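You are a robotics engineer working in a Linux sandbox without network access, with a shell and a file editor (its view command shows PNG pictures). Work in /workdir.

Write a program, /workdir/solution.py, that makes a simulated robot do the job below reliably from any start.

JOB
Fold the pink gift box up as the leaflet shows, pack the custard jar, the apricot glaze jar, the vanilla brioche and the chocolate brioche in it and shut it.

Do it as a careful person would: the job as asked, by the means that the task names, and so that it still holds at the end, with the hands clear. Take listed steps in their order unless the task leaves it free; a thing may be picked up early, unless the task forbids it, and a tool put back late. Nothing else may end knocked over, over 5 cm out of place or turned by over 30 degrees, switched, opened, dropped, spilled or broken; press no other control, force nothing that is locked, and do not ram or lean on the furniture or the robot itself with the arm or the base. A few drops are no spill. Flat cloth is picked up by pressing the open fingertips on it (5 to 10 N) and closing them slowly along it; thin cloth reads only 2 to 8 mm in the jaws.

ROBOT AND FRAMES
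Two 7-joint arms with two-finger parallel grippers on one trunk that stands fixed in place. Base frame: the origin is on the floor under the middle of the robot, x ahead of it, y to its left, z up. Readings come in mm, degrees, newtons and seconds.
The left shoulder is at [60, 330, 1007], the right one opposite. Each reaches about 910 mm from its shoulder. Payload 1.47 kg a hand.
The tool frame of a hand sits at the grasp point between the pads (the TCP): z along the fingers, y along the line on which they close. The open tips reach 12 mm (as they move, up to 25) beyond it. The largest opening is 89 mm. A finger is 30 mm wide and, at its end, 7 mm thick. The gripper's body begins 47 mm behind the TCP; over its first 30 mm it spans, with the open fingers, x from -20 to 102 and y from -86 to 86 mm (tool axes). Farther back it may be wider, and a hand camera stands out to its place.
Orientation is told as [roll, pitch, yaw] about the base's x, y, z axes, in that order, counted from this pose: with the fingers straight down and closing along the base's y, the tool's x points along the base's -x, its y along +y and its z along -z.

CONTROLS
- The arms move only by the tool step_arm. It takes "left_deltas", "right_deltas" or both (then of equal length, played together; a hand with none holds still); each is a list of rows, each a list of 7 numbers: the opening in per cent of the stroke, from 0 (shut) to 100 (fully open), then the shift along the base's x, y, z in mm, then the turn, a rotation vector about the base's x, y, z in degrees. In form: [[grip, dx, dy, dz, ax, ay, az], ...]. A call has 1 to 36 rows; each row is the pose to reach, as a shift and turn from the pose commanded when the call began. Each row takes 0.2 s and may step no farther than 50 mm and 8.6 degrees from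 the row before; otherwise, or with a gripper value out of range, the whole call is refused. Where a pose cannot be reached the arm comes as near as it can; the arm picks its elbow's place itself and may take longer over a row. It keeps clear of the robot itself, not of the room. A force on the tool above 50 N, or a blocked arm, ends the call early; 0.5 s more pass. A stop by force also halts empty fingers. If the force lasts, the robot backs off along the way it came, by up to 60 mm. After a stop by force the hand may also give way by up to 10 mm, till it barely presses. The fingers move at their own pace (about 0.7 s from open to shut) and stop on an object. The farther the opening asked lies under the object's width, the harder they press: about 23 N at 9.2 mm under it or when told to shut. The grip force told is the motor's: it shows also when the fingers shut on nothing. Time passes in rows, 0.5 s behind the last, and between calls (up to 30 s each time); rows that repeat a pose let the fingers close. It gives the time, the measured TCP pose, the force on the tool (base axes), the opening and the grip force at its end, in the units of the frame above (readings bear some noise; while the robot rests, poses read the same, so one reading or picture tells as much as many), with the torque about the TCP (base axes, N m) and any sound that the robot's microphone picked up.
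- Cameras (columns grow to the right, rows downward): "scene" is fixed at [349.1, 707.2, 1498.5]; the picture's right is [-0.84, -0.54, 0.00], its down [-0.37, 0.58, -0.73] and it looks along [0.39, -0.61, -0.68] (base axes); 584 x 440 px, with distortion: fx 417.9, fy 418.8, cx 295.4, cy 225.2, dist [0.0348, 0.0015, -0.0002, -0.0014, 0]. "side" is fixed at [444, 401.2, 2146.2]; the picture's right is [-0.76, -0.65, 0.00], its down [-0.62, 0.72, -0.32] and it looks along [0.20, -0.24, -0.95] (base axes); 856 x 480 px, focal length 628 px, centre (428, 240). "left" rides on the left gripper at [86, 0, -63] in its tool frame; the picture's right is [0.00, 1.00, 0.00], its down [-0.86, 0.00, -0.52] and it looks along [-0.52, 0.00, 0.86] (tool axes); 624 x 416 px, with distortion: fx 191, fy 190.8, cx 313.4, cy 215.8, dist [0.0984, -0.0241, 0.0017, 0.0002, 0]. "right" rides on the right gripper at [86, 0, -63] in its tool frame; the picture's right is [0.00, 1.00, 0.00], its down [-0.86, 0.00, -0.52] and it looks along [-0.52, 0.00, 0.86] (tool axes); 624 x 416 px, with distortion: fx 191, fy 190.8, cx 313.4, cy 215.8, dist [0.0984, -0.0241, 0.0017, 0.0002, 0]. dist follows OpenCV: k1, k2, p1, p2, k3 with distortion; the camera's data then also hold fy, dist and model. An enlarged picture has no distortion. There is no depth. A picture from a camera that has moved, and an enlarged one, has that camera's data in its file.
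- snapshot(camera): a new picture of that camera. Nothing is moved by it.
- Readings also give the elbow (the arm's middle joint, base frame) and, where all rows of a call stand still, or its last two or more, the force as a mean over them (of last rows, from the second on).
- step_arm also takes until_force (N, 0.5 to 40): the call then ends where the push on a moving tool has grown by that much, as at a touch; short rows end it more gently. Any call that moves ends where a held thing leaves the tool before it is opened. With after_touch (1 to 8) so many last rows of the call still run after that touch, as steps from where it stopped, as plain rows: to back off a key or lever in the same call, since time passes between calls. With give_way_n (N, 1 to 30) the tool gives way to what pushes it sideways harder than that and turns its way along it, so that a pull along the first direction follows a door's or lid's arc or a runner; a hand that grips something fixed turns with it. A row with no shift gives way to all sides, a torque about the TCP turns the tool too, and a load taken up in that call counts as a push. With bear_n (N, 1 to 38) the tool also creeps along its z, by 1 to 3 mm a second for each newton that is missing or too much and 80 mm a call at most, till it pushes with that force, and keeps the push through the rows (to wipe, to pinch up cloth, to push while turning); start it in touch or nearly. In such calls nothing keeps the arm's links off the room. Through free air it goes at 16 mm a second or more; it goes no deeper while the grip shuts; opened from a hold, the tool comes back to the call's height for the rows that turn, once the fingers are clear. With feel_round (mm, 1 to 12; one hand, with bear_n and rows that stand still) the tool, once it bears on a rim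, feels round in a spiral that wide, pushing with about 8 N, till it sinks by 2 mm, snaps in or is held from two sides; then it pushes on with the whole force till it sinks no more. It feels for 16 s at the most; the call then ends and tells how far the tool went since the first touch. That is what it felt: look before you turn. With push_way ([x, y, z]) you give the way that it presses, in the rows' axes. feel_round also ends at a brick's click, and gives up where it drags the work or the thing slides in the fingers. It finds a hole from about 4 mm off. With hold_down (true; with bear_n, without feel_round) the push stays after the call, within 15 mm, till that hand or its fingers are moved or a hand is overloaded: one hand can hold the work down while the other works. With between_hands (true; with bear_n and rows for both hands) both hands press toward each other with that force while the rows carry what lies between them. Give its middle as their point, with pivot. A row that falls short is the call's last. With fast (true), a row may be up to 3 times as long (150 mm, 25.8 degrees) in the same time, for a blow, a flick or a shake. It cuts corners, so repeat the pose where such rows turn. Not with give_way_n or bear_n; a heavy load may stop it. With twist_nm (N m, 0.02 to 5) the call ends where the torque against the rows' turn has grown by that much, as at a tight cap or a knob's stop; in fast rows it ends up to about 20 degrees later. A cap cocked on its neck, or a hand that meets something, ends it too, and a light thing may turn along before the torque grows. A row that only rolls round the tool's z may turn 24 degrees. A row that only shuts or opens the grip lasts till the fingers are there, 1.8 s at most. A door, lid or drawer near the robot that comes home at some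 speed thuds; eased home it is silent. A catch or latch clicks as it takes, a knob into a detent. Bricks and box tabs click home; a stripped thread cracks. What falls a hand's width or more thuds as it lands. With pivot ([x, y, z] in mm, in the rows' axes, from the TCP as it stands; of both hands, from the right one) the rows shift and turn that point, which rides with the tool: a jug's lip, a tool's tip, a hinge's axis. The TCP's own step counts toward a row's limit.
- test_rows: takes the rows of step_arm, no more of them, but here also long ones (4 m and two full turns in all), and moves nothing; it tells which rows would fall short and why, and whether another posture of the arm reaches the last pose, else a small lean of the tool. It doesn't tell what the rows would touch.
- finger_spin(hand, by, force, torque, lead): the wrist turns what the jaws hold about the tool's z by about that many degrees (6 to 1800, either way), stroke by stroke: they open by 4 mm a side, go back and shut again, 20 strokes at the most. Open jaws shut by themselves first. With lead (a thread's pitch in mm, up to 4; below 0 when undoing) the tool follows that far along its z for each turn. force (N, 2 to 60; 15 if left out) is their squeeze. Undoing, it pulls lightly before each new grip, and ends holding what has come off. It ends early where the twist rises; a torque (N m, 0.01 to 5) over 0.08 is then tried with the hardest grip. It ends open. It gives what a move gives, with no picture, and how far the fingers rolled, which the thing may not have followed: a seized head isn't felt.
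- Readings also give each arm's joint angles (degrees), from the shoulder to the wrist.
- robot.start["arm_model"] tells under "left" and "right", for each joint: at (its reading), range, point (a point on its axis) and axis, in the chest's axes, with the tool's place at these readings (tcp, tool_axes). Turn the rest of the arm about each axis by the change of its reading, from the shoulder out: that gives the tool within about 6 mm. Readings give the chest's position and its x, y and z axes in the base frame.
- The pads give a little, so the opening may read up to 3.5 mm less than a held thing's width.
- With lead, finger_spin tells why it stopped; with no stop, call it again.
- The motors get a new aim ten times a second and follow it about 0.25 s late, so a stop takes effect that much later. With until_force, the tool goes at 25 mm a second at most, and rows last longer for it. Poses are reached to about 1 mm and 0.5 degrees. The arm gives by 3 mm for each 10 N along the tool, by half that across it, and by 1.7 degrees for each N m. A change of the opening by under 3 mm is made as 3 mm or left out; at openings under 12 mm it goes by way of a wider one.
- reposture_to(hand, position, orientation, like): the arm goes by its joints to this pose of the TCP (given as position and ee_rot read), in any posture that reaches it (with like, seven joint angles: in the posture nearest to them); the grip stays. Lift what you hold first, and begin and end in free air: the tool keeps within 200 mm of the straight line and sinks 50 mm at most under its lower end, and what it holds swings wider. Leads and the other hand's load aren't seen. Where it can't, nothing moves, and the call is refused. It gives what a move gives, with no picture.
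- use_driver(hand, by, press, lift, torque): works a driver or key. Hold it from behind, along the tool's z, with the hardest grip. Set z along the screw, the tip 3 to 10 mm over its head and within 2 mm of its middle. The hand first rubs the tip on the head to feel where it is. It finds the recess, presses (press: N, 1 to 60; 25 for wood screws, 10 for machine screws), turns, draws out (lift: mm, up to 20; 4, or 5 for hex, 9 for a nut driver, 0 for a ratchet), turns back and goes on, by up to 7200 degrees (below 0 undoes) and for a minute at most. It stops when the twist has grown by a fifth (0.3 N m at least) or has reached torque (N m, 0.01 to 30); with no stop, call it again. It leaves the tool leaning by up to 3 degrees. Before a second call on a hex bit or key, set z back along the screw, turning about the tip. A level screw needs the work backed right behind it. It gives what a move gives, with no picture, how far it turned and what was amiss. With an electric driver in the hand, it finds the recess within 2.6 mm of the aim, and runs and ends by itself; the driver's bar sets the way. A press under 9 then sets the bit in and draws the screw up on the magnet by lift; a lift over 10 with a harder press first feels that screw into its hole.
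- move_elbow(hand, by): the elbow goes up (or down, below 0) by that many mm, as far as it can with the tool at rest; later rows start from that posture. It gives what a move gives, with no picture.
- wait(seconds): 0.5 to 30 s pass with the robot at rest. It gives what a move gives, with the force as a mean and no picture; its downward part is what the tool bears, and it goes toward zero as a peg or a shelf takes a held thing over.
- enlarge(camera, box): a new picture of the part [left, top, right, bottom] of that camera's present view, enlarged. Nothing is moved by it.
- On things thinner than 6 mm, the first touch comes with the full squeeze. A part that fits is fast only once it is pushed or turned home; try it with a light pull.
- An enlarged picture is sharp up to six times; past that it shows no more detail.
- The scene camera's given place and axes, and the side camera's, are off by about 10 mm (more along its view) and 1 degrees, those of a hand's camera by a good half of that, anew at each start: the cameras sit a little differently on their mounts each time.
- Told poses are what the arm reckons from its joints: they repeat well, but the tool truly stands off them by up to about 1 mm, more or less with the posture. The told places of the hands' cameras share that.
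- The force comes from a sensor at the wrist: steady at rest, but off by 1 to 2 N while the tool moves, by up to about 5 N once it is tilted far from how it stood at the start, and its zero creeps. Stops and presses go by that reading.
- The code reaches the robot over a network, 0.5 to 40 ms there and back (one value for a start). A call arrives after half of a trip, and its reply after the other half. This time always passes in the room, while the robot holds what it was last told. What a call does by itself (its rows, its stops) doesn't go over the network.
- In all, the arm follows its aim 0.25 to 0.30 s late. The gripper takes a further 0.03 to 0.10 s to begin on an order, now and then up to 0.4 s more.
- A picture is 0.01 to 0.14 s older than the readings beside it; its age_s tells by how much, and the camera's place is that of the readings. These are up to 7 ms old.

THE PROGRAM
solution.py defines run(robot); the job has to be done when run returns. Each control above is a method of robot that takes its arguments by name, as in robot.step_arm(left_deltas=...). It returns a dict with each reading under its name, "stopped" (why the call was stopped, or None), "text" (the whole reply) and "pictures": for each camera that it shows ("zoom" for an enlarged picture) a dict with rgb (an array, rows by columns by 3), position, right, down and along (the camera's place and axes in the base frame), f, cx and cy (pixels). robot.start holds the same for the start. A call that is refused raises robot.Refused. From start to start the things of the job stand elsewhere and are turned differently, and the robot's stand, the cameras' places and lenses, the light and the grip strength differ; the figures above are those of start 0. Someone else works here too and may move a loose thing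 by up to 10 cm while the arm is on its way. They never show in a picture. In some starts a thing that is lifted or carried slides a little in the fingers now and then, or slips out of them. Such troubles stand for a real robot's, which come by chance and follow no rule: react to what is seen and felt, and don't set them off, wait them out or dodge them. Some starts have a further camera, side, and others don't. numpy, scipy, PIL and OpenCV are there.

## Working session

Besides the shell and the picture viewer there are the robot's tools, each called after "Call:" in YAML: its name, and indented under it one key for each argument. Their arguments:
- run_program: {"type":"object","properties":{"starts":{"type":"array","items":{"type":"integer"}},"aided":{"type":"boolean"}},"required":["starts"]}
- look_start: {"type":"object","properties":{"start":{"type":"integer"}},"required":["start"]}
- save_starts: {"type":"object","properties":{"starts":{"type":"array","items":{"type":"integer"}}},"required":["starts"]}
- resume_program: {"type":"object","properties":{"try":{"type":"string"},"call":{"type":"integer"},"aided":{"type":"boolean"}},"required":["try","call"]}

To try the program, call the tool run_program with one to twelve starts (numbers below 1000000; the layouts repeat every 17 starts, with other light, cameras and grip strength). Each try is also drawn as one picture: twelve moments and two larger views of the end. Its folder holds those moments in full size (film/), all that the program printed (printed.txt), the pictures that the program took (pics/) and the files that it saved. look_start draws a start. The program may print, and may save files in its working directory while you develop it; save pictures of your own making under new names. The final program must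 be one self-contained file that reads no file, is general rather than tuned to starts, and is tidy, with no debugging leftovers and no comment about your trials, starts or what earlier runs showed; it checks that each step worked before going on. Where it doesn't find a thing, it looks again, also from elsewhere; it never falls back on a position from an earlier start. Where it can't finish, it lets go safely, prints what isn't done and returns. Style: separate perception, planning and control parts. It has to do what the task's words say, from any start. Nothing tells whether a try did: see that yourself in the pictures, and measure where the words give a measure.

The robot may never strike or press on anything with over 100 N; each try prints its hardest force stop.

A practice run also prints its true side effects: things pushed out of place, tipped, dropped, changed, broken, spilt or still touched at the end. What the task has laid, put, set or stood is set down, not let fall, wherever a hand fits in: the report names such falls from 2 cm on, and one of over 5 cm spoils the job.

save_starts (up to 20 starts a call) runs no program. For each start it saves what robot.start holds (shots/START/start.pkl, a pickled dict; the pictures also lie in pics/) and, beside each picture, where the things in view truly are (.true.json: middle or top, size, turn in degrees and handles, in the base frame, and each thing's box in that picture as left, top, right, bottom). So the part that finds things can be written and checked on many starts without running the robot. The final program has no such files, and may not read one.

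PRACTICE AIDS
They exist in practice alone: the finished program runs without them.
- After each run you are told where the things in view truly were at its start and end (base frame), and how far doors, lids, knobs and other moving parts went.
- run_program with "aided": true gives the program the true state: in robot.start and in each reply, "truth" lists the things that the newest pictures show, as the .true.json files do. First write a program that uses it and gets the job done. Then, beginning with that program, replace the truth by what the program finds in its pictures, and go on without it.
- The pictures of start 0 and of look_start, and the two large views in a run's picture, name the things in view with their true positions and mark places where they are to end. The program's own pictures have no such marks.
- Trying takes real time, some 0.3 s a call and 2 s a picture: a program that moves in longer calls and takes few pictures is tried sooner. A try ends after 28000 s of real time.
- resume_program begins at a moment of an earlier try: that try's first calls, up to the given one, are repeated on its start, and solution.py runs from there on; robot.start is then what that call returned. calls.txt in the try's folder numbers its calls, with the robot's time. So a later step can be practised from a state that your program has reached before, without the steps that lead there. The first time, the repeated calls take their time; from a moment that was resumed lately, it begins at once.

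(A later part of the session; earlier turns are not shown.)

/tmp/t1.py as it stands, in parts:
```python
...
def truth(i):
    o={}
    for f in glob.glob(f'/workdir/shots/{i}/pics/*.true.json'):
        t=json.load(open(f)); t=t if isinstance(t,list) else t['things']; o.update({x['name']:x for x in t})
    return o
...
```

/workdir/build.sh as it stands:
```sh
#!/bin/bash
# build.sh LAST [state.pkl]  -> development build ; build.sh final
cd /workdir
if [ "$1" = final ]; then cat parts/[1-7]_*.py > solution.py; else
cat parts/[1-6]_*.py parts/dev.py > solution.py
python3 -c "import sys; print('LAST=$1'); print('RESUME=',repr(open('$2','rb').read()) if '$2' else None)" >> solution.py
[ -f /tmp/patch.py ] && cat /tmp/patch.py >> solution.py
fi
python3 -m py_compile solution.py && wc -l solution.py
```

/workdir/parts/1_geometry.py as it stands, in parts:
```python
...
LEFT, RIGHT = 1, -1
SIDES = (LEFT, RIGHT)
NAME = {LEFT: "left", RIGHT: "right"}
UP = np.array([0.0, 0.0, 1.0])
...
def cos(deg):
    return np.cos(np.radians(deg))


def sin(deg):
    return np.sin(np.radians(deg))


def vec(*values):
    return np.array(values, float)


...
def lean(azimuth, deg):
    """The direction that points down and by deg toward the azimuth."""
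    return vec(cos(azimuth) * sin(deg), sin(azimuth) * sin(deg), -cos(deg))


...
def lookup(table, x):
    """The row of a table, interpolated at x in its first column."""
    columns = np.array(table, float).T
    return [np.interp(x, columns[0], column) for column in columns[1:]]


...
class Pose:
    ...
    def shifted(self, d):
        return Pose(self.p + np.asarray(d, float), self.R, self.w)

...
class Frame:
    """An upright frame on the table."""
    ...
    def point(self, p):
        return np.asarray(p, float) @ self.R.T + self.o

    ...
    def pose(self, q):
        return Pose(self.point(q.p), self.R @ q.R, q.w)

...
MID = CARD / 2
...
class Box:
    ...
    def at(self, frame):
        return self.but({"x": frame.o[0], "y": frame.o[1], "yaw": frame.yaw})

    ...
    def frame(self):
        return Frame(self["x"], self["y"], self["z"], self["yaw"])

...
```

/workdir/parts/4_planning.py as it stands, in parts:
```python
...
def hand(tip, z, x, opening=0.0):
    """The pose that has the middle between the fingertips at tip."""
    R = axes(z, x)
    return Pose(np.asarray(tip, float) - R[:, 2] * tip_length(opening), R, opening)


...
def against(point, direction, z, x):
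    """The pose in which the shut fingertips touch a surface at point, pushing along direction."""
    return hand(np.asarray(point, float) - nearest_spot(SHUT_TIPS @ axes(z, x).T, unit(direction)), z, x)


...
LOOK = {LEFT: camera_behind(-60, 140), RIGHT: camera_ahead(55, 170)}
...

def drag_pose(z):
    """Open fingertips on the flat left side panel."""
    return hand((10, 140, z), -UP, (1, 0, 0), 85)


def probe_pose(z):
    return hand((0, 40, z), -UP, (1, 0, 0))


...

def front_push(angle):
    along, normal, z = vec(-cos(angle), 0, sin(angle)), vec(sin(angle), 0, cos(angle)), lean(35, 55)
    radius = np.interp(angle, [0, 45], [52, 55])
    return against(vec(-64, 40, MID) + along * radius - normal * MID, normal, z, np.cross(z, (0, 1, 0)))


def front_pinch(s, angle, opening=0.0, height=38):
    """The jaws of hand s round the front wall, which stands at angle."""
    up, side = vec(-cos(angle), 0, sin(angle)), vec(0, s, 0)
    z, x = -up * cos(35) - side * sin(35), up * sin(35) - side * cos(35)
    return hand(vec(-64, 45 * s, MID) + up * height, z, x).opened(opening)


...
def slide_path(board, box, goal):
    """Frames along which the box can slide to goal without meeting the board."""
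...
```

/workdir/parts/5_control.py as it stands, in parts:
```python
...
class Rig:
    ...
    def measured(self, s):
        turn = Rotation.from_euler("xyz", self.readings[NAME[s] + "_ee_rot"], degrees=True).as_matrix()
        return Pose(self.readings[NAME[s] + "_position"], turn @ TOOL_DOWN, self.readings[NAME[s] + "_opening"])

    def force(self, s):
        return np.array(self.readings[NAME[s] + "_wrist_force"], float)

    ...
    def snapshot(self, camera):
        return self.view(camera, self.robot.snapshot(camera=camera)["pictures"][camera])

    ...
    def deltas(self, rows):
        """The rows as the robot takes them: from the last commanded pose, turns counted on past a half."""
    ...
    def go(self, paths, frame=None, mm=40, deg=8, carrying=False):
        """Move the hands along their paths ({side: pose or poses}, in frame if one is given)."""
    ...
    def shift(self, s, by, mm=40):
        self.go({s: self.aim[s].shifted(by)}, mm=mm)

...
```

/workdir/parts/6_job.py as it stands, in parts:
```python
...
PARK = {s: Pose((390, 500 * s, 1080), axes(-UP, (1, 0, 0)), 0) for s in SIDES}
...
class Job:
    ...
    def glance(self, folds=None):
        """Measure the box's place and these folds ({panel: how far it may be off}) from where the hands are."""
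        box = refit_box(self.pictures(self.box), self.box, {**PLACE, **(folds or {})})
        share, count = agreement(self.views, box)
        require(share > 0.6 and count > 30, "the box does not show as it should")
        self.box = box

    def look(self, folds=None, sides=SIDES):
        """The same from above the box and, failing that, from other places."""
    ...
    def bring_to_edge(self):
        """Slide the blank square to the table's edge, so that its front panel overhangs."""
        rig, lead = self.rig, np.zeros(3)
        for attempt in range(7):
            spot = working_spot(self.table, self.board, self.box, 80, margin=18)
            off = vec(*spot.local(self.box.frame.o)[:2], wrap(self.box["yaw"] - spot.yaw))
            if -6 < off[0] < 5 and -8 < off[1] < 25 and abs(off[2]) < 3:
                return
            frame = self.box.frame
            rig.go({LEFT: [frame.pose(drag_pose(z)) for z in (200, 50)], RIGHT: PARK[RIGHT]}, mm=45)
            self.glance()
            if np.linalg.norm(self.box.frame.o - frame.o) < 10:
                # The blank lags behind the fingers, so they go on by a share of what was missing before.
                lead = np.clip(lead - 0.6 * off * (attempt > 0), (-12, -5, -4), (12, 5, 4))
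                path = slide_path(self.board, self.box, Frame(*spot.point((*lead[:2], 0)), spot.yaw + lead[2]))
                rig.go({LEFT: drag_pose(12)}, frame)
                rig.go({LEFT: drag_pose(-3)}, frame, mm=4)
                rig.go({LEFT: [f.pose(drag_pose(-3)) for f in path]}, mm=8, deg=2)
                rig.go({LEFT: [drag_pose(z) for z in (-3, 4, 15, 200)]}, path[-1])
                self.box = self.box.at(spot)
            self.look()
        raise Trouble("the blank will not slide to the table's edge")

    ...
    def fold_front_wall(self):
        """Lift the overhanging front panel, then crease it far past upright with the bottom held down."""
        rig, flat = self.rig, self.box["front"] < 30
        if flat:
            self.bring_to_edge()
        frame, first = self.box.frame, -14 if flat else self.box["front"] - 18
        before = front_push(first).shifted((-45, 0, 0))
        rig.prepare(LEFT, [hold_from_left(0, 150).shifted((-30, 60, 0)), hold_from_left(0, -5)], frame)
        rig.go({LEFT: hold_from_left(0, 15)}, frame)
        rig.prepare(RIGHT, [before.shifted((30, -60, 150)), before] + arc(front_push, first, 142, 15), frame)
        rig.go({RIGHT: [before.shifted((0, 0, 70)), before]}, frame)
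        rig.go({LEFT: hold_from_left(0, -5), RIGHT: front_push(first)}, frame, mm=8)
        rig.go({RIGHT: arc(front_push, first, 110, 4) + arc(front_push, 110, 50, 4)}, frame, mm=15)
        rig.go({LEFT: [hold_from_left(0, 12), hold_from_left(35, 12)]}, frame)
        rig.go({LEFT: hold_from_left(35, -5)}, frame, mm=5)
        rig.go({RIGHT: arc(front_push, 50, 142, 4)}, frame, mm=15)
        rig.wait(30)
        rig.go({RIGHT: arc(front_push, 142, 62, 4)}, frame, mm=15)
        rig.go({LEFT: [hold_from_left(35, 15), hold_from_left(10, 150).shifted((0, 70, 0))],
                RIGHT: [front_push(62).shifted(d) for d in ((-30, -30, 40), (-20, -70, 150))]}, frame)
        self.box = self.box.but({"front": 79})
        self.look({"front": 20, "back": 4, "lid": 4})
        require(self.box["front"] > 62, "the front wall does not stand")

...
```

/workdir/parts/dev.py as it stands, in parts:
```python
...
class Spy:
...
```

Call:
run_program:
  starts: [0,12]
  aided: true

```text
start 0: the program ran to its end; ended at 152 s after 114 calls; force stops 0; side effects: none; picture: runs/049_start0/film.png
truly, at the start (base frame, mm): pink gift box middle [562.0, 131.0, 741.0], turned -84.0 degrees; custard jar middle [673.0, -223.0, 774.0], turned -175.0 degrees; pink gift box inside top [566.0, 132.0, 743.0], turned -84.0 degrees; apricot glaze jar middle [771.0, -304.0, 774.0], turned -175.0 degrees; vanilla brioche middle [762.0, -215.0, 774.0], turned 5.0 degrees; chocolate brioche middle [681.0, -313.0, 774.0], turned 5.0 degrees; pink gift box front wall middle [463.0, 121.0, 741.0], turned to 0.0 degrees (shut 90.0, open 0.0); pink gift box right front ear middle [477.0, -7.0, 741.0], turned to 0.0 degrees (shut 90.0, open 0.0); pink gift box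 left front ear middle [451.0, 249.0, 741.0], turned to -0.0 degrees (shut 90.0, open 0.0); pink gift box right outer wall middle [576.0, -7.0, 741.0], turned to 0.0 degrees (shut 90.0, open 0.0); pink gift box left outer wall middle [548.0, 270.0, 741.0], turned to 0.0 degrees (shut 90.0, open 0.0); pink gift box right wall top middle [580.0, -46.0, 741.0], turned to 0.0 degrees (shut 90.0, open 0.0); pink gift box back wall middle [661.0, 141.0, 741.0], turned to -0.0 degrees (shut 90.0, open 0.0); pink gift box left wall top middle [544.0, 308.0, 741.0], turned to 0.0 degrees (shut 90.0, open 0.0); pink gift box right inner wall middle [584.0, -84.0, 741.0], turned to 0.0 degrees (shut 90.0, open 0.0); pink gift box right back ear middle [673.0, 13.0, 741.0], turned to 0.0 degrees (shut 90.0, open 0.0)
truly, at the end (base frame, mm): pink gift box middle [547.0, 119.0, 741.0], turned -88.0 degrees; custard jar middle [673.0, -223.0, 774.0], turned -175.0 degrees; pink gift box inside top [551.0, 120.0, 743.0], turned -88.0 degrees; apricot glaze jar middle [771.0, -304.0, 774.0], turned -175.0 degrees; vanilla brioche middle [762.0, -215.0, 774.0], turned 5.0 degrees; chocolate brioche middle [681.0, -313.0, 774.0], turned 5.0 degrees; pink gift box right front ear middle [453.0, -12.0, 742.0], turned to 0.0 degrees (shut 90.0, open 0.0); pink gift box left front ear middle [445.0, 245.0, 742.0], turned to 0.0 degrees (shut 90.0, open 0.0); pink gift box left outer wall middle [543.0, 258.0, 742.0], turned to 0.0 degrees (shut 90.0, open 0.0); pink gift box right outer wall middle [551.0, -19.0, 742.0], turned to 0.0 degrees (shut 90.0, open 0.0); pink gift box right wall top middle [552.0, -58.0, 742.0], turned to 0.0 degrees (shut 90.0, open 0.0); pink gift box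 left wall top middle [541.0, 297.0, 742.0], turned to -0.1 degrees (shut 90.0, open 0.0); pink gift box right inner wall middle [553.0, -97.0, 742.0], turned to -0.0 degrees (shut 90.0, open 0.0); pink gift box front wall middle [448.0, 116.0, 742.0], turned to 0.0 degrees (shut 90.0, open 0.0); pink gift box left inner wall middle [540.0, 336.0, 742.0], turned to 0.1 degrees (shut 90.0, open 0.0); pink gift box left back ear middle [641.0, 251.0, 742.0], turned to 0.0 degrees (shut 90.0, open 0.0)
truly, parts that move: pink gift box front wall turns from 90 (shut) to 0 (open) degrees: 0 at the start, 0 to 0 on the way, 0 at the end; pink gift box right front ear turns from 90 (shut) to 0 (open) degrees: 0 at the start, 0 to 0 on the way, 0 at the end; pink gift box left front ear turns from 90 (shut) to 0 (open) degrees: -0 at the start, -0 to -0 on the way, 0 at the end; pink gift box right outer wall turns from 90 (shut) to 0 (open) degrees: 0 at the start, 0 to 0 on the way, 0 at the end; pink gift box left outer wall turns from 90 (shut) to 0 (open) degrees: 0 at the start, 0 to 0 on the way, 0 at the end; pink gift box right wall top turns from 90 (shut) to 0 (open) degrees: 0 at the start, 0 to 0 on the way, 0 at the end; pink gift box back wall turns from 90 (shut) to 0 (open) degrees: -0 at the start, -0 to -0 on the way, 0 at the end; pink gift box left wall top turns from 90 (shut) to 0 (open) degrees: 0 at the start, -0.1 to 0 on the way, -0.1 at the end
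  see #24 box 562.9,131.0,5.8 ag0.98/734 err(0.9,-0.0,-0.2)
survey #24 box 562.9,131.0,5.8 ag0.98/734 err(0.9,-0.0,-0.2)
   z 739.9 edge 462.8 yaw 0.0 [ 726. -274.] [('l', [-4.7, 0.7, 3.5, -0.4, -0.2, 0.7]), ('r', [0.9, -1.5, 1.7, 0.4, 0.5, 0.2]), ('s', [-4.8, 16.7, 7.6, -0.1, 0.0, 0.5])]
== 1 done: finding the blank and the board #24 t=34
  see #28 box 563.0,130.7,5.9 ag0.87/291 err(1.0,-0.3,-0.1)
   #32 step stopped in row 4 (left hand): the held thing left the tool; 
  see #37 box 552.8,123.4,2.9 ag0.98/719 err(0.8,-0.6,-0.1)
  see #41 box 552.7,123.5,2.9 ag0.86/297 err(0.7,-0.5,-0.1)
   #45 step stopped in row 4 (left hand): the held thing left the tool; 
  see #50 box 549.4,120.3,1.9 ag0.98/721 err(1.4,-0.7,-0.1)
  see #54 box 549.4,120.3,1.9 ag0.85/300 err(1.4,-0.7,-0.1)
   #58 step stopped in row 4 (left hand): the held thing left the tool; 
  see #63 box 548.8,119.0,2.0 ag0.98/722 err(0.8,0.0,-0.0)
  see #67 box 548.7,119.0,2.0 ag0.86/300 err(0.7,-0.0,-0.0)
   #71 step stopped in row 5 (left hand): the held thing left the tool; 
  see #76 box 548.0,118.9,1.9 ag0.98/719 err(1.0,-0.1,-0.1)
  see #80 box 548.1,118.9,2.0 ag0.87/303 err(1.1,-0.1,-0.0)
   #84 step stopped in row 5 (left hand): the held thing left the tool; 
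  see #89 box 547.9,119.0,1.8 ag0.98/726 err(0.9,-0.0,-0.2)
  see #93 box 547.9,119.0,1.9 ag0.86/302 err(0.9,-0.0,-0.1)
   #97 step stopped in row 4 (left hand): the held thing left the tool; 
  see #102 box 547.8,119.0,1.8 ag0.98/725 err(0.8,0.0,-0.2)
  see #106 box 547.9,119.1,1.8 ag0.85/298 err(0.9,0.1,-0.2)
   #110 step stopped in row 5 (left hand): the held thing left the tool; 
  see #115 box 547.8,119.3,1.7 ag0.98/726 err(0.8,0.3,-0.3)
TROUBLE folding the back wall the blank will not slide to the table's edge line [1222, 1216]

start 12: the program ran to its end; ended at 207 s after 100 calls; force stops 0; side effects: none; picture: runs/049_start12/film.png
truly, at the start (base frame, mm): pink gift box middle [475.0, 268.0, 741.0], turned -102.0 degrees; custard jar middle [445.0, -73.0, 774.0], turned 171.0 degrees; pink gift box inside top [479.0, 267.0, 743.0], turned -102.0 degrees; apricot glaze jar middle [520.0, -175.0, 774.0], turned 171.0 degrees; vanilla brioche middle [534.0, -86.0, 774.0], turned -9.0 degrees; chocolate brioche middle [431.0, -162.0, 774.0], turned -9.0 degrees; small serving board middle [483.0, -124.0, 746.0], turned 171.0 degrees; pink gift box right front ear middle [352.0, 163.0, 741.0], turned to -0.0 degrees (shut 90.0, open 0.0); pink gift box front wall middle [378.0, 289.0, 741.0], turned to 0.0 degrees (shut 90.0, open 0.0); pink gift box right outer wall middle [446.0, 132.0, 741.0], turned to 0.0 degrees (shut 90.0, open 0.0); pink gift box right inner wall middle [430.0, 57.0, 741.0], turned to 0.0 degrees (shut 90.0, open 0.0); pink gift box right wall top middle [438.0, 94.0, 741.0], turned to 0.0 degrees (shut 90.0, open 0.0); pink gift box right back ear middle [544.0, 122.0, 741.0], turned to 0.0 degrees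 (shut 90.0, open 0.0); pink gift box back wall middle [572.0, 247.0, 741.0], turned to -0.0 degrees (shut 90.0, open 0.0); pink gift box left front ear middle [406.0, 415.0, 741.0], turned to -0.0 degrees (shut 90.0, open 0.0); pink gift box left outer wall middle [504.0, 404.0, 741.0], turned to 0.0 degrees (shut 90.0, open 0.0)
truly, at the end (base frame, mm): pink gift box middle [389.0, 250.0, 741.0], turned -90.0 degrees; custard jar middle [445.0, -73.0, 774.0], turned 171.0 degrees; pink gift box inside top [393.0, 250.0, 743.0], turned -90.0 degrees; apricot glaze jar middle [520.0, -175.0, 774.0], turned 171.0 degrees; vanilla brioche middle [534.0, -86.0, 774.0], turned -9.0 degrees; chocolate brioche middle [431.0, -162.0, 774.0], turned -9.0 degrees; pink gift box left outer wall middle [389.0, 389.0, 742.0], turned to 0.0 degrees (shut 90.0, open 0.0); pink gift box left back ear middle [461.0, 379.0, 775.0], turned to -1.2 degrees (shut 90.0, open 0.0); pink gift box left wall top middle [388.0, 428.0, 742.0], turned to -0.1 degrees (shut 90.0, open 0.0); pink gift box left front ear middle [290.0, 378.0, 742.0], turned to 0.0 degrees (shut 90.0, open 0.0); pink gift box back wall middle [461.0, 250.0, 776.0], turned to 77.7 degrees (shut 90.0, open 0.0); pink gift box left inner wall middle [388.0, 466.0, 742.0], turned to 0.1 degrees (shut 90.0, open 0.0); pink gift box left lid wing middle [476.0, 369.0, 873.0], turned to 9.1 degrees (shut 90.0, open 0.0); pink gift box front wall middle [290.0, 250.0, 742.0], turned to 1.2 degrees (shut 90.0, open 0.0); pink gift box lid middle [481.0, 250.0, 872.0], turned to 0.8 degrees (shut 90.0, open 0.0); pink gift box right front ear middle [292.0, 121.0, 743.0], turned to 1.2 degrees (shut 90.0, open 0.0)
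truly, parts that move: pink gift box right front ear turns from 90 (shut) to 0 (open) degrees: -0 at the start, -0 to 2.2 on the way, 1.2 at the end; pink gift box front wall turns from 90 (shut) to 0 (open) degrees: 0 at the start, -4.6 to 1.2 on the way, 1.2 at the end; pink gift box right outer wall turns from 90 (shut) to 0 (open) degrees: 0 at the start, 0 to 0.6 on the way, 0 at the end; pink gift box right inner wall turns from 90 (shut) to 0 (open) degrees: 0 at the start, 0 to 0 on the way, 0 at the end; pink gift box right wall top turns from 90 (shut) to 0 (open) degrees: 0 at the start, 0 to 0 on the way, 0 at the end; pink gift box right back ear turns from 90 (shut) to 0 (open) degrees: 0 at the start, -1.2 to 0 on the way, -1.2 at the end; pink gift box back wall turns from 90 (shut) to 0 (open) degrees: -0 at the start, -0.9 to 136.8 on the way, 77.7 at the end; pink gift box left front ear turns from 90 (shut) to 0 (open) degrees: -0 at the start, -0 to -0 on the way, 0 at the end
8 err(0.4,-1.3,-0.3)
   z 739.7 edge 311.4 yaw -0.3 [ 480. -128.] [('l', [-0.7, -1.5, 4.8, -0.7, 0.2, 0.0]), ('r', [-0.8, -3.0, 6.0, -0.3, 0.1, 0.2]), ('s', [0.3, 11.0, 32.6, 0.2, 1.0, 0.1])]
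== 1 done: finding the blank and the board #27 t=41
  see #31 box 475.4,266.3,-12.3 ag0.96/236 err(0.4,-1.7,-0.3)
   #35 step stopped in row 4 (left hand): the held thing left the tool; 
  see #41 box 407.1,253.2,1.5 ag0.98/719 err(1.1,-1.8,-0.5)
  see #45 box 407.2,253.4,1.5 ag0.94/269 err(1.2,-1.6,-0.5)
   #49 step stopped in row 4 (left hand): the held thing left the tool; 
  see #54 box 392.1,248.9,0.4 ag0.97/720 err(1.1,-1.1,-0.6)
  see #79 box 390.1,248.2,-0.0 ag0.97/628 err(1.1,-1.8,-0.0) back=78 lid=-0/1 Lbe=-2/-1 Lw=9/9 Rbe=-2
== 2 done: folding the back wall #79 t=164
   #84 test right hand would fall short: 2, 3 (row 1: the arm would meet the robot's body; short by 20.0 mm and 0.0 degrees; another posture of the arm reaches the last pose)
   #86 test right hand would fall short: 2, 3 (row 1: the arm would meet the robot's body; short by 19.0 mm and 0.0 degrees; another posture of the arm reaches the last pose)
   #88 test right hand would fall short: 2, 3 (row 1: the arm would meet the robot's body; short by 21.0 mm and 0.0 degrees; another posture of the arm reaches the last pose)
   #90 test right hand would fall short: 2, 3 (row 1: the arm would meet the robot's body; short by 19.0 mm and 0.0 degrees; another posture of the arm reaches the last pose)
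   #92 test right hand would fall short: 2, 3 (row 1: the arm would meet the robot's body; short by 20.0 mm and 0.0 degrees; another posture of the arm reaches the last pose)
   #94 test right hand would fall short: 2, 3 (row 1: the arm would meet the robot's body; short by 20.0 mm and 0.0 degrees; another posture of the arm reaches the last pose)
   refused reposture_to it found no way there; nothing moved
   #97 test right hand would fall short: 2, 3 (row 1: the arm would meet the robot's body; short by 21.0 mm and 0.0 degrees; another posture of the arm reaches the last pose)
   #99 test right hand would fall short: 2, 3 (row 1: the arm would meet the robot's body; short by 20.0 mm and 0.0 degrees; another posture of the arm reaches the last pose)
   #101 test right hand would fall short: 2, 3 (row 1: the arm would meet the robot's body; short by 20.0 mm and 0.0 degrees; another posture of the arm reaches the last pose)
TROUBLE folding the front wall the right arm cannot follow its path line [1257, 1107]
```

```bash
cd /workdir; sed -n 50,75p runs/049_start0/calls.txt | cut -c1-260; ls runs/049_start0 runs/049_start0/film
```

```text
50 72.4 s step_arm
51 72.4 s snapshot
52 72.4 s snapshot
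53 72.5 s enlarge
54 73.4 s step_arm
55 74.7 s step_arm
56 77.2 s step_arm
57 78.5 s step_arm
58 80.0 s step_arm
59 84.1 s step_arm
60 84.2 s snapshot
61 84.2 s snapshot
62 84.2 s enlarge
63 89.1 s step_arm
64 89.1 s snapshot
65 89.2 s snapshot
66 89.2 s enlarge
67 90.1 s step_arm
68 91.4 s step_arm
69 94.0 s step_arm
70 95.4 s step_arm
71 96.9 s step_arm
72 101.0 s step_arm
73 101.0 s snapshot
74 101.1 s snapshot
75 101.1 s enlarge
runs/049_start0:
calls.txt
film
film.png
pics
printed.txt
solution.py
state1.pkl

runs/049_start0/film:
00_0s.png
01_7s.png
02_28s.png
03_39s.png
04_50s.png
05_61s.png
06_79s.png
07_89s.png
08_101s.png
09_114s.png
10_140s.png
11_152s.png
```

View /workdir/runs/049_start0/film.png

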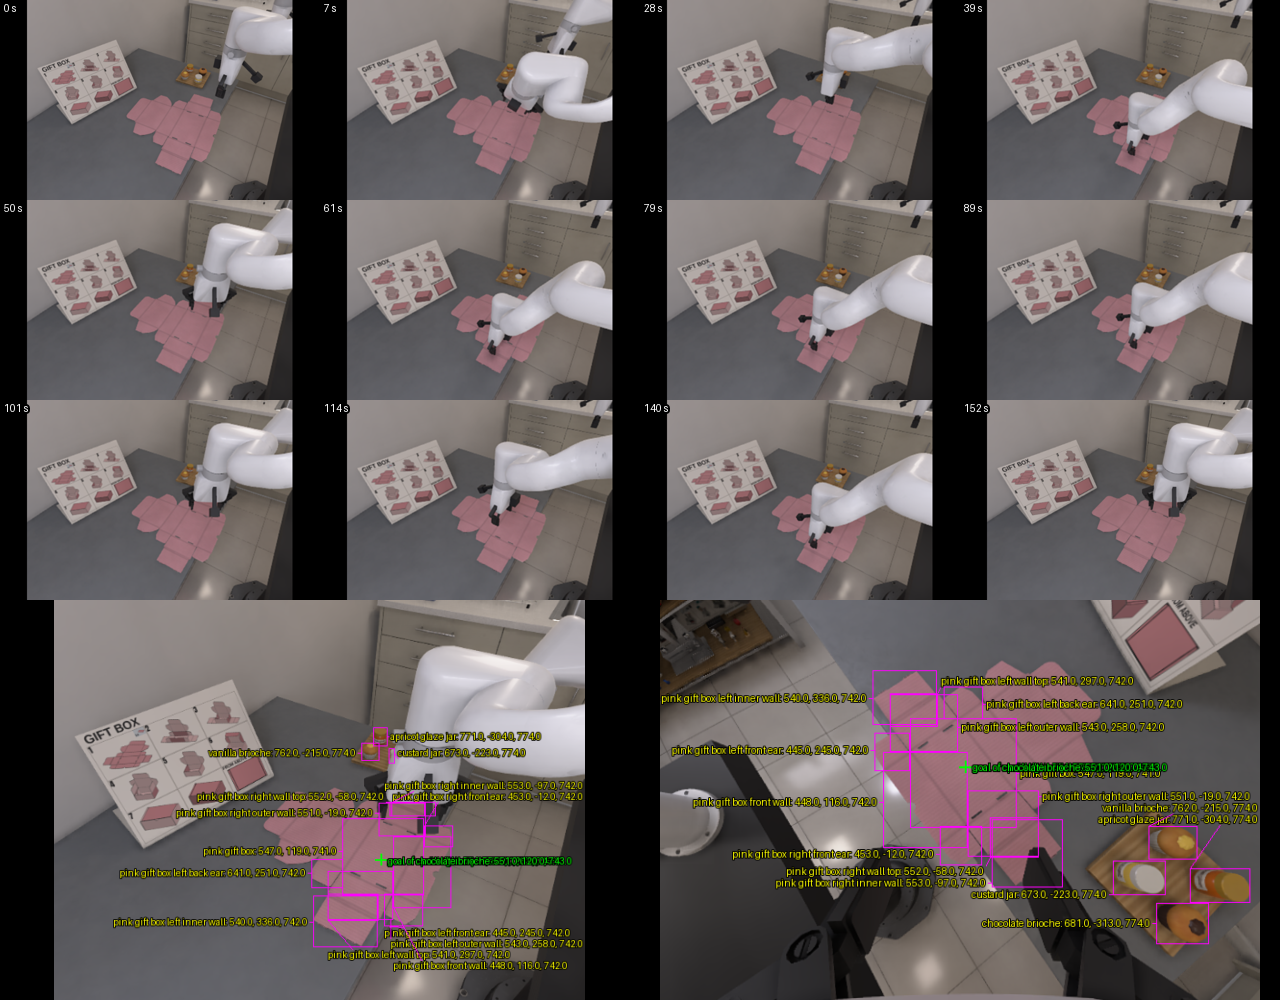

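```bash
cd /workdir; cat > /tmp/patch.py <<'E'
def run(robot):
    job=Job(Spy(robot)); rig=job.rig; sp=rig.robot
    def where(tag):
        sp.snapshot(camera="side"); t=sp.truth["box"]; m=rig.measured(LEFT)
        print(tag,t["centre"],t["yaw"],np.round(m.p-rig.aim[LEFT].p,1),np.round(rig.force(LEFT),1),rig.readings["left_ft_torque"],round(m.w,1))
    fr=Frame(548,120,740,2)
    for name,P in (("y-open",lambda z:hand((10,140,z),-UP,(1,0,0),85)),("x-open",lambda z:hand((0,140,z),-UP,(0,-1,0),85)),("shut",lambda z:hand((40,40,z),-UP,(1,0,0),0))):
        rig.go({LEFT:[P(40),P(12)]},fr); rig.go({LEFT:P(-3)},fr,mm=4); where(name)
        for d in (-5,-5,-5,-5,20):
            rig.shift(LEFT,(d,0,0),mm=4); where(f"  {d}")
        rig.go({LEFT:P(40)},fr); where("  up")
E
./build.sh 7
```

```text
1465 solution.py
```

Call:
resume_program:
  try: "049_start0"
  call: 53
  aided: true

```text
start 0: the program ran to its end; ended at 104 s after 47 calls; force stops 0; side effects: none; picture: runs/050_start0/film.png
truly, at the start (base frame, mm): pink gift box middle [562.0, 131.0, 741.0], turned -84.0 degrees; custard jar middle [673.0, -223.0, 774.0], turned -175.0 degrees; pink gift box inside top [566.0, 132.0, 743.0], turned -84.0 degrees; apricot glaze jar middle [771.0, -304.0, 774.0], turned -175.0 degrees; vanilla brioche middle [762.0, -215.0, 774.0], turned 5.0 degrees; chocolate brioche middle [681.0, -313.0, 774.0], turned 5.0 degrees; pink gift box front wall middle [463.0, 121.0, 741.0], turned to 0.0 degrees (shut 90.0, open 0.0); pink gift box right front ear middle [477.0, -7.0, 741.0], turned to 0.0 degrees (shut 90.0, open 0.0); pink gift box left front ear middle [451.0, 249.0, 741.0], turned to -0.0 degrees (shut 90.0, open 0.0); pink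 gift box right outer wall middle [576.0, -7.0, 741.0], turned to 0.0 degrees (shut 90.0, open 0.0); pink gift box left outer wall middle [548.0, 270.0, 741.0], turned to 0.0 degrees (shut 90.0, open 0.0); pink gift box right wall top middle [580.0, -46.0, 741.0], turned to 0.0 degrees (shut 90.0, open 0.0); pink gift box back wall middle [661.0, 141.0, 741.0], turned to -0.0 degrees (shut 90.0, open 0.0); pink gift box left wall top middle [544.0, 308.0, 741.0], turned to 0.0 degrees (shut 90.0, open 0.0); pink gift box right inner wall middle [584.0, -84.0, 741.0], turned to 0.0 degrees (shut 90.0, open 0.0); pink gift box right back ear middle [673.0, 13.0, 741.0], turned to 0.0 degrees (shut 90.0, open 0.0)
truly, at the end (base frame, mm): pink gift box middle [548.0, 117.0, 742.0], turned -88.0 degrees; custard jar middle [673.0, -223.0, 774.0], turned -175.0 degrees; pink gift box inside top [552.0, 117.0, 743.0], turned -88.0 degrees; apricot glaze jar middle [771.0, -304.0, 774.0], turned -175.0 degrees; vanilla brioche middle [762.0, -215.0, 774.0], turned 5.0 degrees; chocolate brioche middle [681.0, -313.0, 774.0], turned 5.0 degrees; pink gift box back wall middle [648.0, 120.0, 742.0], turned to -0.0 degrees (shut 90.0, open 0.0); pink gift box left outer wall middle [543.0, 256.0, 742.0], turned to 0.0 degrees (shut 90.0, open 0.0); pink gift box left back ear middle [642.0, 249.0, 742.0], turned to 0.0 degrees (shut 90.0, open 0.0); pink gift box left wall top middle [542.0, 295.0, 742.0], turned to 0.1 degrees (shut 90.0, open 0.0); pink gift box front wall middle [449.0, 113.0, 742.0], turned to 0.0 degrees (shut 90.0, open 0.0); pink gift box left front ear middle [446.0, 242.0, 742.0], turned to 0.0 degrees (shut 90.0, open 0.0); pink gift box lid middle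 [746.0, 124.0, 742.0], turned to -0.0 degrees (shut 90.0, open 0.0); pink gift box left lid wing middle [742.0, 243.0, 742.0], turned to 0.0 degrees (shut 90.0, open 0.0); pink gift box left inner wall middle [541.0, 333.0, 742.0], turned to 0.1 degrees (shut 90.0, open 0.0); pink gift box right back ear middle [651.0, -8.0, 742.0], turned to 0.0 degrees (shut 90.0, open 0.0)
truly, parts that move: pink gift box front wall turns from 90 (shut) to 0 (open) degrees: 0 at the start, 0 to 0 on the way, 0 at the end; pink gift box right front ear turns from 90 (shut) to 0 (open) degrees: 0 at the start, 0 to 0 on the way, 0 at the end; pink gift box left front ear turns from 90 (shut) to 0 (open) degrees: -0 at the start, -0 to -0 on the way, 0 at the end; pink gift box right outer wall turns from 90 (shut) to 0 (open) degrees: 0 at the start, 0 to 0 on the way, -0 at the end; pink gift box left outer wall turns from 90 (shut) to 0 (open) degrees: 0 at the start, 0 to 0 on the way, 0 at the end; pink gift box right wall top turns from 90 (shut) to 0 (open) degrees: 0 at the start, 0 to 0 on the way, 0 at the end; pink gift box back wall turns from 90 (shut) to 0 (open) degrees: -0 at the start, -0 to -0 on the way, -0 at the end; pink gift box left wall top turns from 90 (shut) to 0 (open) degrees: 0 at the start, -0.1 to 0.1 on the way, 0.1 at the end
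y-open [549.0, 121.0, 741.0] -88.0 [ 0.7 -0.5  5.1] [-4.4  0.5 10.6] [0.07, 0.07, -0.01] 87.1
  -5 [549.0, 121.0, 741.0] -88.0 [ 4.9 -0.3  5.2] [3.3 0.3 7.8] [0.05, 0.08, 0.03] 86.4
  -5 [545.0, 121.0, 741.0] -88.0 [ 4.6 -0.4  5.4] [3.  0.1 7.5] [0.02, 0.03, 0.03] 86.4
  -5 [540.0, 120.0, 741.0] -88.0 [ 4.5 -0.2  5.3] [3.4 0.3 7.8] [-0.02, 0.07, 0.02] 86.4
  -5 [536.0, 120.0, 741.0] -87.0 [ 4.5 -0.3  5.1] [3.5 0.1 7.6] [0.0, 0.1, 0.05] 86.4
  20 [550.0, 120.0, 741.0] -88.0 [ 0.1 -0.6  4.4] [-4.   0.4  9.3] [0.03, 0.05, -0.01] 87.1
   #15 step stopped in row 2 (left hand): the held thing left the tool; 
  up [550.0, 120.0, 742.0] -88.0 [-0.1 -0.1 -0.4] [-0.1  0.2  0.1] [-0.04, -0.01, 0.0] 84.7
x-open [550.0, 119.0, 742.0] -88.0 [1.4 0.2 5.2] [-2.  1. 10.] [0.01, 0.25, 0.05] 86.8
  -5 [550.0, 119.0, 741.0] -88.0 [ 4.1 -0.1  5. ] [2.  0.5 7. ] [0.02, -0.05, -0.01] 86.4
  -5 [547.0, 119.0, 741.0] -88.0 [ 4.6 -0.2  5.2] [ 2.7 -0.1  6.3] [0.04, -0.11, 0.03] 86.4
  -5 [542.0, 119.0, 742.0] -88.0 [ 4.2 -0.2  5.2] [3.  0.  6.4] [0.01, -0.12, 0.04] 86.4
  -5 [538.0, 119.0, 741.0] -87.0 [ 4.5 -0.2  5.2] [ 2.6 -0.6  6.2] [0.04, -0.14, 0.04] 86.4
  20 [548.0, 118.0, 742.0] -88.0 [-0.  -1.   4.5] [-4.4 -0.3 11.1] [-0.01, 0.36, -0.03] 87.5
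   #31 step stopped in row 2 (left hand): the held thing left the tool; 
  up [548.0, 118.0, 742.0] -88.0 [-0.2 -0.2 -0. ] [ 0.   0.1 -0.1] [-0.02, 0.01, -0.01] 84.7
shut [548.0, 118.0, 741.0] -88.0 [ 1.3 -0.8  5.7] [-3.2  0.9 10.5] [0.09, 0.15, -0.02] 0.0
  -5 [546.0, 118.0, 741.0] -88.0 [ 3.7 -0.4  6.1] [ 2.3 -0.1  7.7] [0.05, 0.07, 0.02] 0.0
  -5 [543.0, 118.0, 741.0] -88.0 [ 4.2 -0.6  6. ] [2.9 0.2 7.7] [0.05, 0.09, 0.02] 0.0
  -5 [539.0, 118.0, 741.0] -88.0 [ 3.7 -0.8  6.2] [1.6 0.5 8.7] [0.03, 0.13, 0.0] 0.0
  -5 [535.0, 118.0, 741.0] -88.0 [ 4.3 -0.5  6. ] [2.8 0.5 8.2] [0.02, 0.06, 0.0] 0.0
  20 [548.0, 117.0, 741.0] -88.0 [ 0.3 -1.9  5.9] [-5.5 -0.2 13.9] [0.05, 0.18, -0.01] 0.0
  up [548.0, 117.0, 742.0] -88.0 [-0.1 -0.1  0. ] [-0.1  0.   0. ] [0.0, -0.02, 0.0] 0.0
```

```bash
cd /workdir; cat > /tmp/patch.py <<'E'
def fp(angle,az,tilt,v,s=-1):
    along, normal, z = vec(-cos(angle), 0, sin(angle)), vec(sin(angle), 0, cos(angle)), lean(-s*az, tilt)
    radius = np.interp(angle, [0, 45], [54, 56])
    return against(vec(-64, -s*v, MID) + along * radius - normal * MID, normal, z, np.cross(z, (0, 1, 0)))
def run(robot):
    job=Job(robot); rig=job.rig
    for s in (RIGHT,LEFT):
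      rig.go({-s:PARK[-s]})
      for bx,by in ((390,248),(370,300),(370,120)):
        fr=Frame(bx,by,740,0)
        for az,tilt in ((35,55),(45,62),(55,70),(65,75),(75,80)):
            o=f"{NAME[s]} {bx},{by} az{az}:"
            for v in (60,10,-50):
                q=fr.pose(fp(-14,az,tilt,v,s).shifted((-30,0,0)))
                rows=rig.rows(rig.sent,{s:[q.shifted((60,0,120)),q]},400,50)
                t=robot.test_rows(**rig.deltas(rows))["text"]
                m=re.search(r"short by ([\d.]+) mm and ([\d.]+)",t)
                o+=" ok" if "fall short" not in t else f" {'B' if 'body' in t else 'x'}{m.group(1)[:-2]}/{m.group(2)[:-2]}{'+' if 'another posture of the arm reaches' in t else ''}"
            print(o)
      rig.go({-s:LOOK[-s]},Frame(450,200,740,0))
E
./build.sh 7
```

```text
1474 solution.py
```

Call:
resume_program:
  try: "049_start12"
  call: 78

```text
start 12: the program ran to its end; ended at 181 s after 94 calls; force stops 0; side effects: none; picture: runs/051_start12/film.png
truly, at the start (base frame, mm): pink gift box middle [475.0, 268.0, 741.0], turned -102.0 degrees; custard jar middle [445.0, -73.0, 774.0], turned 171.0 degrees; pink gift box inside top [479.0, 267.0, 743.0], turned -102.0 degrees; apricot glaze jar middle [520.0, -175.0, 774.0], turned 171.0 degrees; vanilla brioche middle [534.0, -86.0, 774.0], turned -9.0 degrees; chocolate brioche middle [431.0, -162.0, 774.0], turned -9.0 degrees; small serving board middle [483.0, -124.0, 746.0], turned 171.0 degrees; pink gift box right front ear middle [352.0, 163.0, 741.0], turned to -0.0 degrees (shut 90.0, open 0.0); pink gift box front wall middle [378.0, 289.0, 741.0], turned to 0.0 degrees (shut 90.0, open 0.0); pink gift box right outer wall middle [446.0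, 132.0, 741.0], turned to 0.0 degrees (shut 90.0, open 0.0); pink gift box right inner wall middle [430.0, 57.0, 741.0], turned to 0.0 degrees (shut 90.0, open 0.0); pink gift box right wall top middle [438.0, 94.0, 741.0], turned to 0.0 degrees (shut 90.0, open 0.0); pink gift box right back ear middle [544.0, 122.0, 741.0], turned to 0.0 degrees (shut 90.0, open 0.0); pink gift box back wall middle [572.0, 247.0, 741.0], turned to -0.0 degrees (shut 90.0, open 0.0); pink gift box left front ear middle [406.0, 415.0, 741.0], turned to -0.0 degrees (shut 90.0, open 0.0); pink gift box left outer wall middle [504.0, 404.0, 741.0], turned to 0.0 degrees (shut 90.0, open 0.0)
truly, at the end (base frame, mm): pink gift box middle [389.0, 250.0, 741.0], turned -90.0 degrees; custard jar middle [445.0, -73.0, 774.0], turned 171.0 degrees; pink gift box inside top [393.0, 250.0, 743.0], turned -90.0 degrees; apricot glaze jar middle [520.0, -175.0, 774.0], turned 171.0 degrees; vanilla brioche middle [534.0, -86.0, 774.0], turned -9.0 degrees; chocolate brioche middle [431.0, -162.0, 774.0], turned -9.0 degrees; pink gift box tuck flap middle [500.0, 250.0, 964.0], turned to -0.0 degrees (shut 90.0, open 0.0); pink gift box left lid wing middle [476.0, 369.0, 873.0], turned to 9.1 degrees (shut 90.0, open 0.0); pink gift box lid middle [481.0, 250.0, 872.0], turned to 0.8 degrees (shut 90.0, open 0.0); pink gift box right lid wing middle [481.0, 132.0, 873.0], turned to 0.0 degrees (shut 90.0, open 0.0); pink gift box left back ear middle [461.0, 379.0, 775.0], turned to -1.2 degrees (shut 90.0, open 0.0); pink gift box back wall middle [461.0, 250.0, 776.0], turned to 77.7 degrees (shut 90.0, open 0.0); pink gift box right back ear middle [462.0, 122.0, 775.0], turned to -1.2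 degrees (shut 90.0, open 0.0); pink gift box right wall top middle [390.0, 72.0, 742.0], turned to 0.0 degrees (shut 90.0, open 0.0); pink gift box right inner wall middle [390.0, 34.0, 742.0], turned to 0.0 degrees (shut 90.0, open 0.0); pink gift box right outer wall middle [390.0, 111.0, 742.0], turned to 0.0 degrees (shut 90.0, open 0.0)
truly, parts that move: pink gift box right front ear turns from 90 (shut) to 0 (open) degrees: -0 at the start, -0 to 2.2 on the way, 1.2 at the end; pink gift box front wall turns from 90 (shut) to 0 (open) degrees: 0 at the start, -4.6 to 1.2 on the way, 1.2 at the end; pink gift box right outer wall turns from 90 (shut) to 0 (open) degrees: 0 at the start, 0 to 0.6 on the way, 0 at the end; pink gift box right inner wall turns from 90 (shut) to 0 (open) degrees: 0 at the start, 0 to 0 on the way, 0 at the end; pink gift box right wall top turns from 90 (shut) to 0 (open) degrees: 0 at the start, 0 to 0 on the way, 0 at the end; pink gift box right back ear turns from 90 (shut) to 0 (open) degrees: 0 at the start, -1.2 to 0 on the way, -1.2 at the end; pink gift box back wall turns from 90 (shut) to 0 (open) degrees: -0 at the start, -0.9 to 136.8 on the way, 77.7 at the end; pink gift box left front ear turns from 90 (shut) to 0 (open) degrees: -0 at the start, -0 to -0 on the way, 0 at the end
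right 390,248 az35: x4/1 B21/0 B21/0
right 390,248 az45: B35/0 B35/0 B41/0
right 390,248 az55: B41/0 B41/0 B50/0
right 390,248 az65: B39/0 B78/0 B74/0
right 390,248 az75: x35/1 B17/0 B18/0
right 370,300 az35: x58/8 x19/3 B21/0
right 370,300 az45: x5/1 B38/0 B38/0
right 370,300 az55: B50/0 B50/0 B50/0
right 370,300 az65: B50/0 B50/0 B87/0
right 370,300 az75: B108/0 x79/1 x46/1
right 370,120 az35: B21/0 B21/0 B21/0
right 370,120 az45: B38/0 B38/0 B38/0
right 370,120 az55: B55/0 B53/0 B62/0
right 370,120 az65: B99/0 B98/0 B50/0
right 370,120 az75: B48/0 B46/0 B47/0
left 390,248 az35: x33/19 x29/18 x21/14
left 390,248 az45: x34/21 x27/17 x7/4
left 390,248 az55: x28/18 B11/8 B41/0
left 390,248 az65: B44/32 B40/0 B40/0
left 390,248 az75: B21/0 B18/0 B7/0
left 370,300 az35: x36/21 x30/19 x15/9
left 370,300 az45: x35/22 x23/16 B39/0
left 370,300 az55: x23/15 B52/0 B52/0
left 370,300 az65: B52/0 B52/0 B52/0
left 370,300 az75: B47/0 B47/0 B36/0
left 370,120 az35: x33/14 x42/20 x41/21
left 370,120 az45: x50/23 x49/25 x44/26
left 370,120 az55: x54/27 x50/28 x40/24
left 370,120 az65: B44/23 B39/23 B21/14
left 370,120 az75: B74/43 B60/38 B133/0
```

View /workdir/runs/049_start12/film.png

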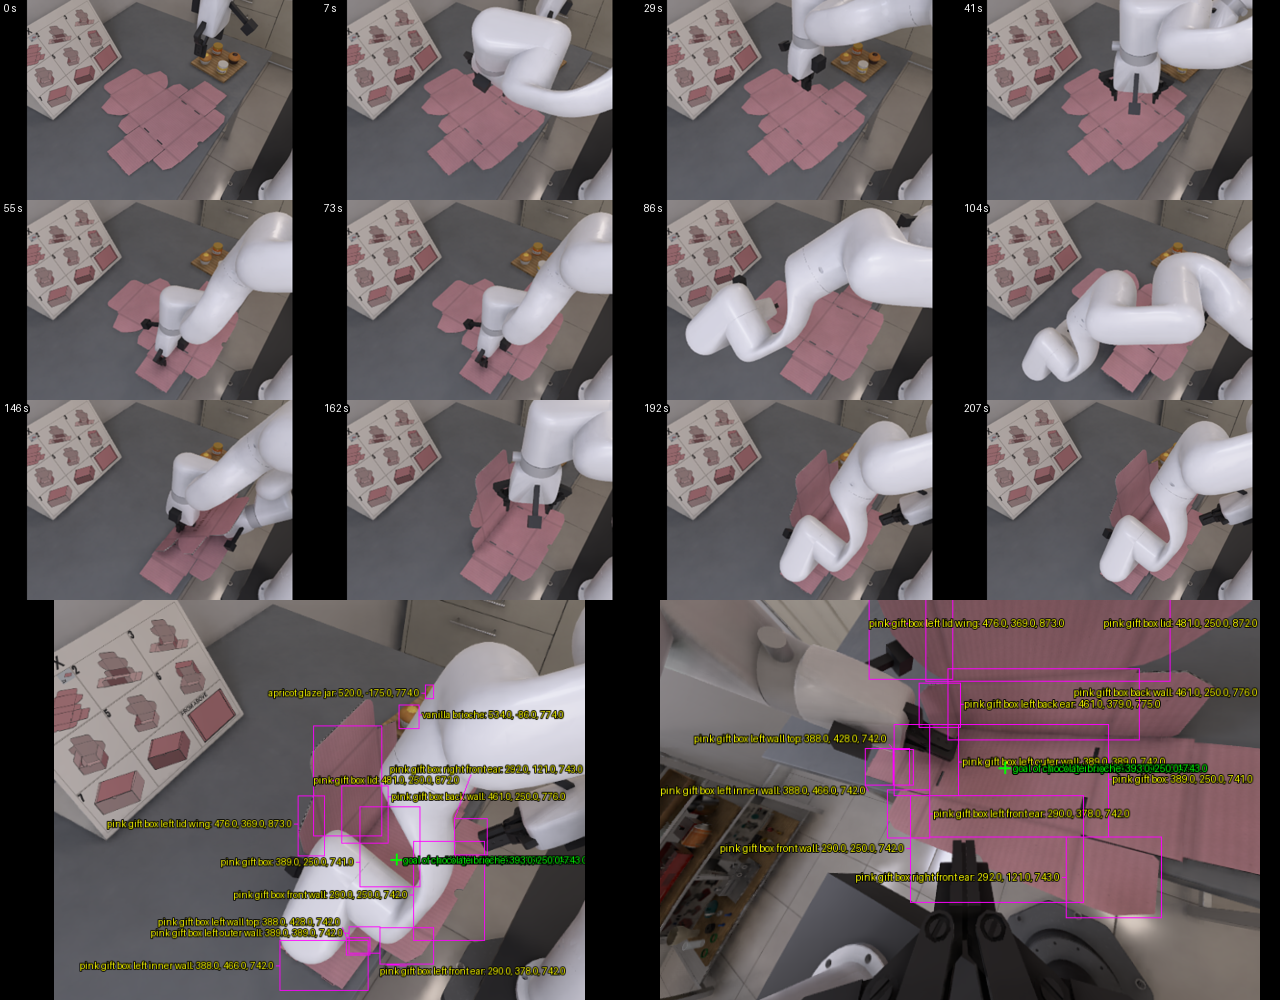

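```bash
cd /workdir; ls runs/049_start12/pics | head -70 | tr '\n' ' '; cat sheet.py; sed -n 1,200p src/geo.py | grep -n "def " 
```

```text
000_left.json 000_left.png 000_right.json 000_right.png 000_scene.json 000_scene.png 000_side.json 000_side.png 001_scene.json 001_scene.png 002_left.json 002_left.png 003_right.json 003_right.png 008_left.json 008_left.png 009_right.json 009_right.png 013_left.json 013_left.png 014_right.json 014_right.png 019_left.json 019_left.png 020_right.json 020_right.png 021_zoom.json 021_zoom.png 030_left.json 030_left.png 031_right.json 031_right.png 032_zoom.json 032_zoom.png 035_left.json 035_left.png 036_right.json 036_right.png 037_zoom.json 037_zoom.png 047_left.json 047_left.png 048_right.json 048_right.png 049_zoom.json 049_zoom.png 052_left.json 052_left.png 053_right.json 053_right.png 054_zoom.json 054_zoom.png 063_left.json 063_left.png 064_right.json 064_right.png 065_zoom.json 065_zoom.png 096_left.json 096_left.png 097_right.json 097_right.png 098_zoom.json 098_zoom.png import sys,glob,os
from PIL import Image, ImageDraw
# sheet.py run_glob cols width [pattern...]
d=sorted(glob.glob('runs/'+sys.argv[1]+'*'))[-1]; cols=int(sys.argv[2]); W=int(sys.argv[3])
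fs=sorted(f for f in glob.glob(d+'/pics/*.png') if not os.path.basename(f).startswith('000'))
if len(sys.argv)>4:
    sel=eval(sys.argv[4]); fs=fs[sel] if isinstance(sel,slice) else [fs[i] for i in sel]
H=int(W*0.72); rows=(len(fs)+cols-1)//cols
m=Image.new('RGB',(cols*W,rows*H))
for i,f in enumerate(fs):
    im=Image.open(f).convert('RGB'); s=min(W/im.width,H/im.height); im=im.resize((int(im.width*s),int(im.height*s)),Image.LANCZOS)
    im=im.point(lambda v:int(255*(v/255)**0.8))
    ImageDraw.Draw(im).text((3,3),os.path.basename(f)[:-4],fill=(255,255,0)); m.paste(im,((i%cols)*W,(i//cols)*H))
m.save('view/s.png'); print(len(fs))
7:def rect(a,b,c,d): return [(a,c),(b,c),(b,d),(a,d)]
16:def frames(a):
23:def on(a,n,u,v,z=0):
25:def poly_dist(P,q):
30:def panel_dist(a,pts):
35:def slab(lo,hi,step=5):
38:def ring(z0,z1,f,step=7):
41:def hand_parts(w):
47:        def bar(a,b,r,x): return np.vstack([slab([-x,p[0]-r,p[1]-r],[x,p[0]+r,p[1]+r],6) for p in np.linspace(a,b,7)])
50:    def body(z):
57:def clear(q,a,lim=12):
66:def cloud(q): return np.vstack(list(hand_parts(q.w).values()))@q.R.T+q.p
67:def hands_gap(a,b): return cKDTree(cloud(a)).query(cloud(b))[0].min()
69:def fk(h,q):
75:def ik(h,pose,q0,n=80):
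83:def stretch(h,pose):
87:def place(q,x,y): return q.shifted([x,y,740])
```

```bash
cd /workdir; rm /tmp/patch.py; python3 - <<'E'
p='parts/4_planning.py'; s=open(p).read()
a=s.index("def drag_pose"); b=s.index("def probe_pose")
s=s[:a]+'''def drag_pose(s, frame, z):
    """In the base frame: shut fingertips on the flat side panel of a blank that lies at frame."""
    v, azimuth, tilt = (205, 0, 15) if s == LEFT else (-130, 45, 30)
    return against(frame.point((5, v, z)), -UP, lean(azimuth, tilt), (cos(azimuth), sin(azimuth), 0))


'''+s[b:]
a=s.index("def front_push"); b=s.index("def front_pinch")
s=s[:a]+'''def front_push(angle):
    """Fingertips under the front panel, steep at first to keep the wrist off the robot's own stand."""
    along, normal = vec(-cos(angle), 0, sin(angle)), vec(sin(angle), 0, cos(angle))
    tilt, radius = lookup([(0, 46, 59), (60, 55, 55)], angle)
    z = lean(35, tilt)
    return against(vec(-64, 25, MID) + along * radius - normal * MID, normal, z, np.cross(z, (0, 1, 0)))


'''+s[b:]
open(p,'w').write(s)
p='parts/6_job.py'; s=open(p).read()
a=s.index("            frame = self.box.frame\n            rig.go({LEFT: [frame.pose(drag"); b=s.index("                self.box = self.box.at(spot)\n            self.look()")
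s=s[:a]+'''            frame = self.box.frame
            rig.go({s: [drag_pose(s, frame, z) for z in (200, 60)] for s in SIDES}, mm=45)
            self.glance()
            if np.linalg.norm(self.box.frame.o - frame.o) < 10:
                # The blank lags behind the fingers, so they go on by a share of what was missing before.
                lead = np.clip(lead - 0.6 * off * (attempt > 0), (-12, -5, -3), (12, 5, 3))
                path = slide_path(self.board, self.box, Frame(*spot.point((*lead[:2], 0)), spot.yaw + lead[2]))
                rig.go({s: drag_pose(s, frame, 12) for s in SIDES})
                rig.go({s: drag_pose(s, frame, -2) for s in SIDES}, mm=4)
                rig.go({s: [drag_pose(s, f, -2) for f in path] for s in SIDES}, mm=10)
                rig.go({s: [drag_pose(s, path[-1], z) for z in (4, 15, 200)] for s in SIDES})
'''+s[b:]
s=s.replace("rig, lead = self.rig, np.zeros(3)","rig, lead = self.rig, vec(-4, 0, 0)")
s=s.replace("frame, first = self.box.frame, -14 if flat else self.box[\"front\"] - 18\n        before = front_push(first).shifted((-45, 0, 0))","frame, first = self.box.frame, -12 if flat else self.box[\"front\"] - 18\n        before = front_push(first).shifted((-32, 0, 0))")
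open(p,'w').write(s)
E
./build.sh 7
```

```text
1457 solution.py
```

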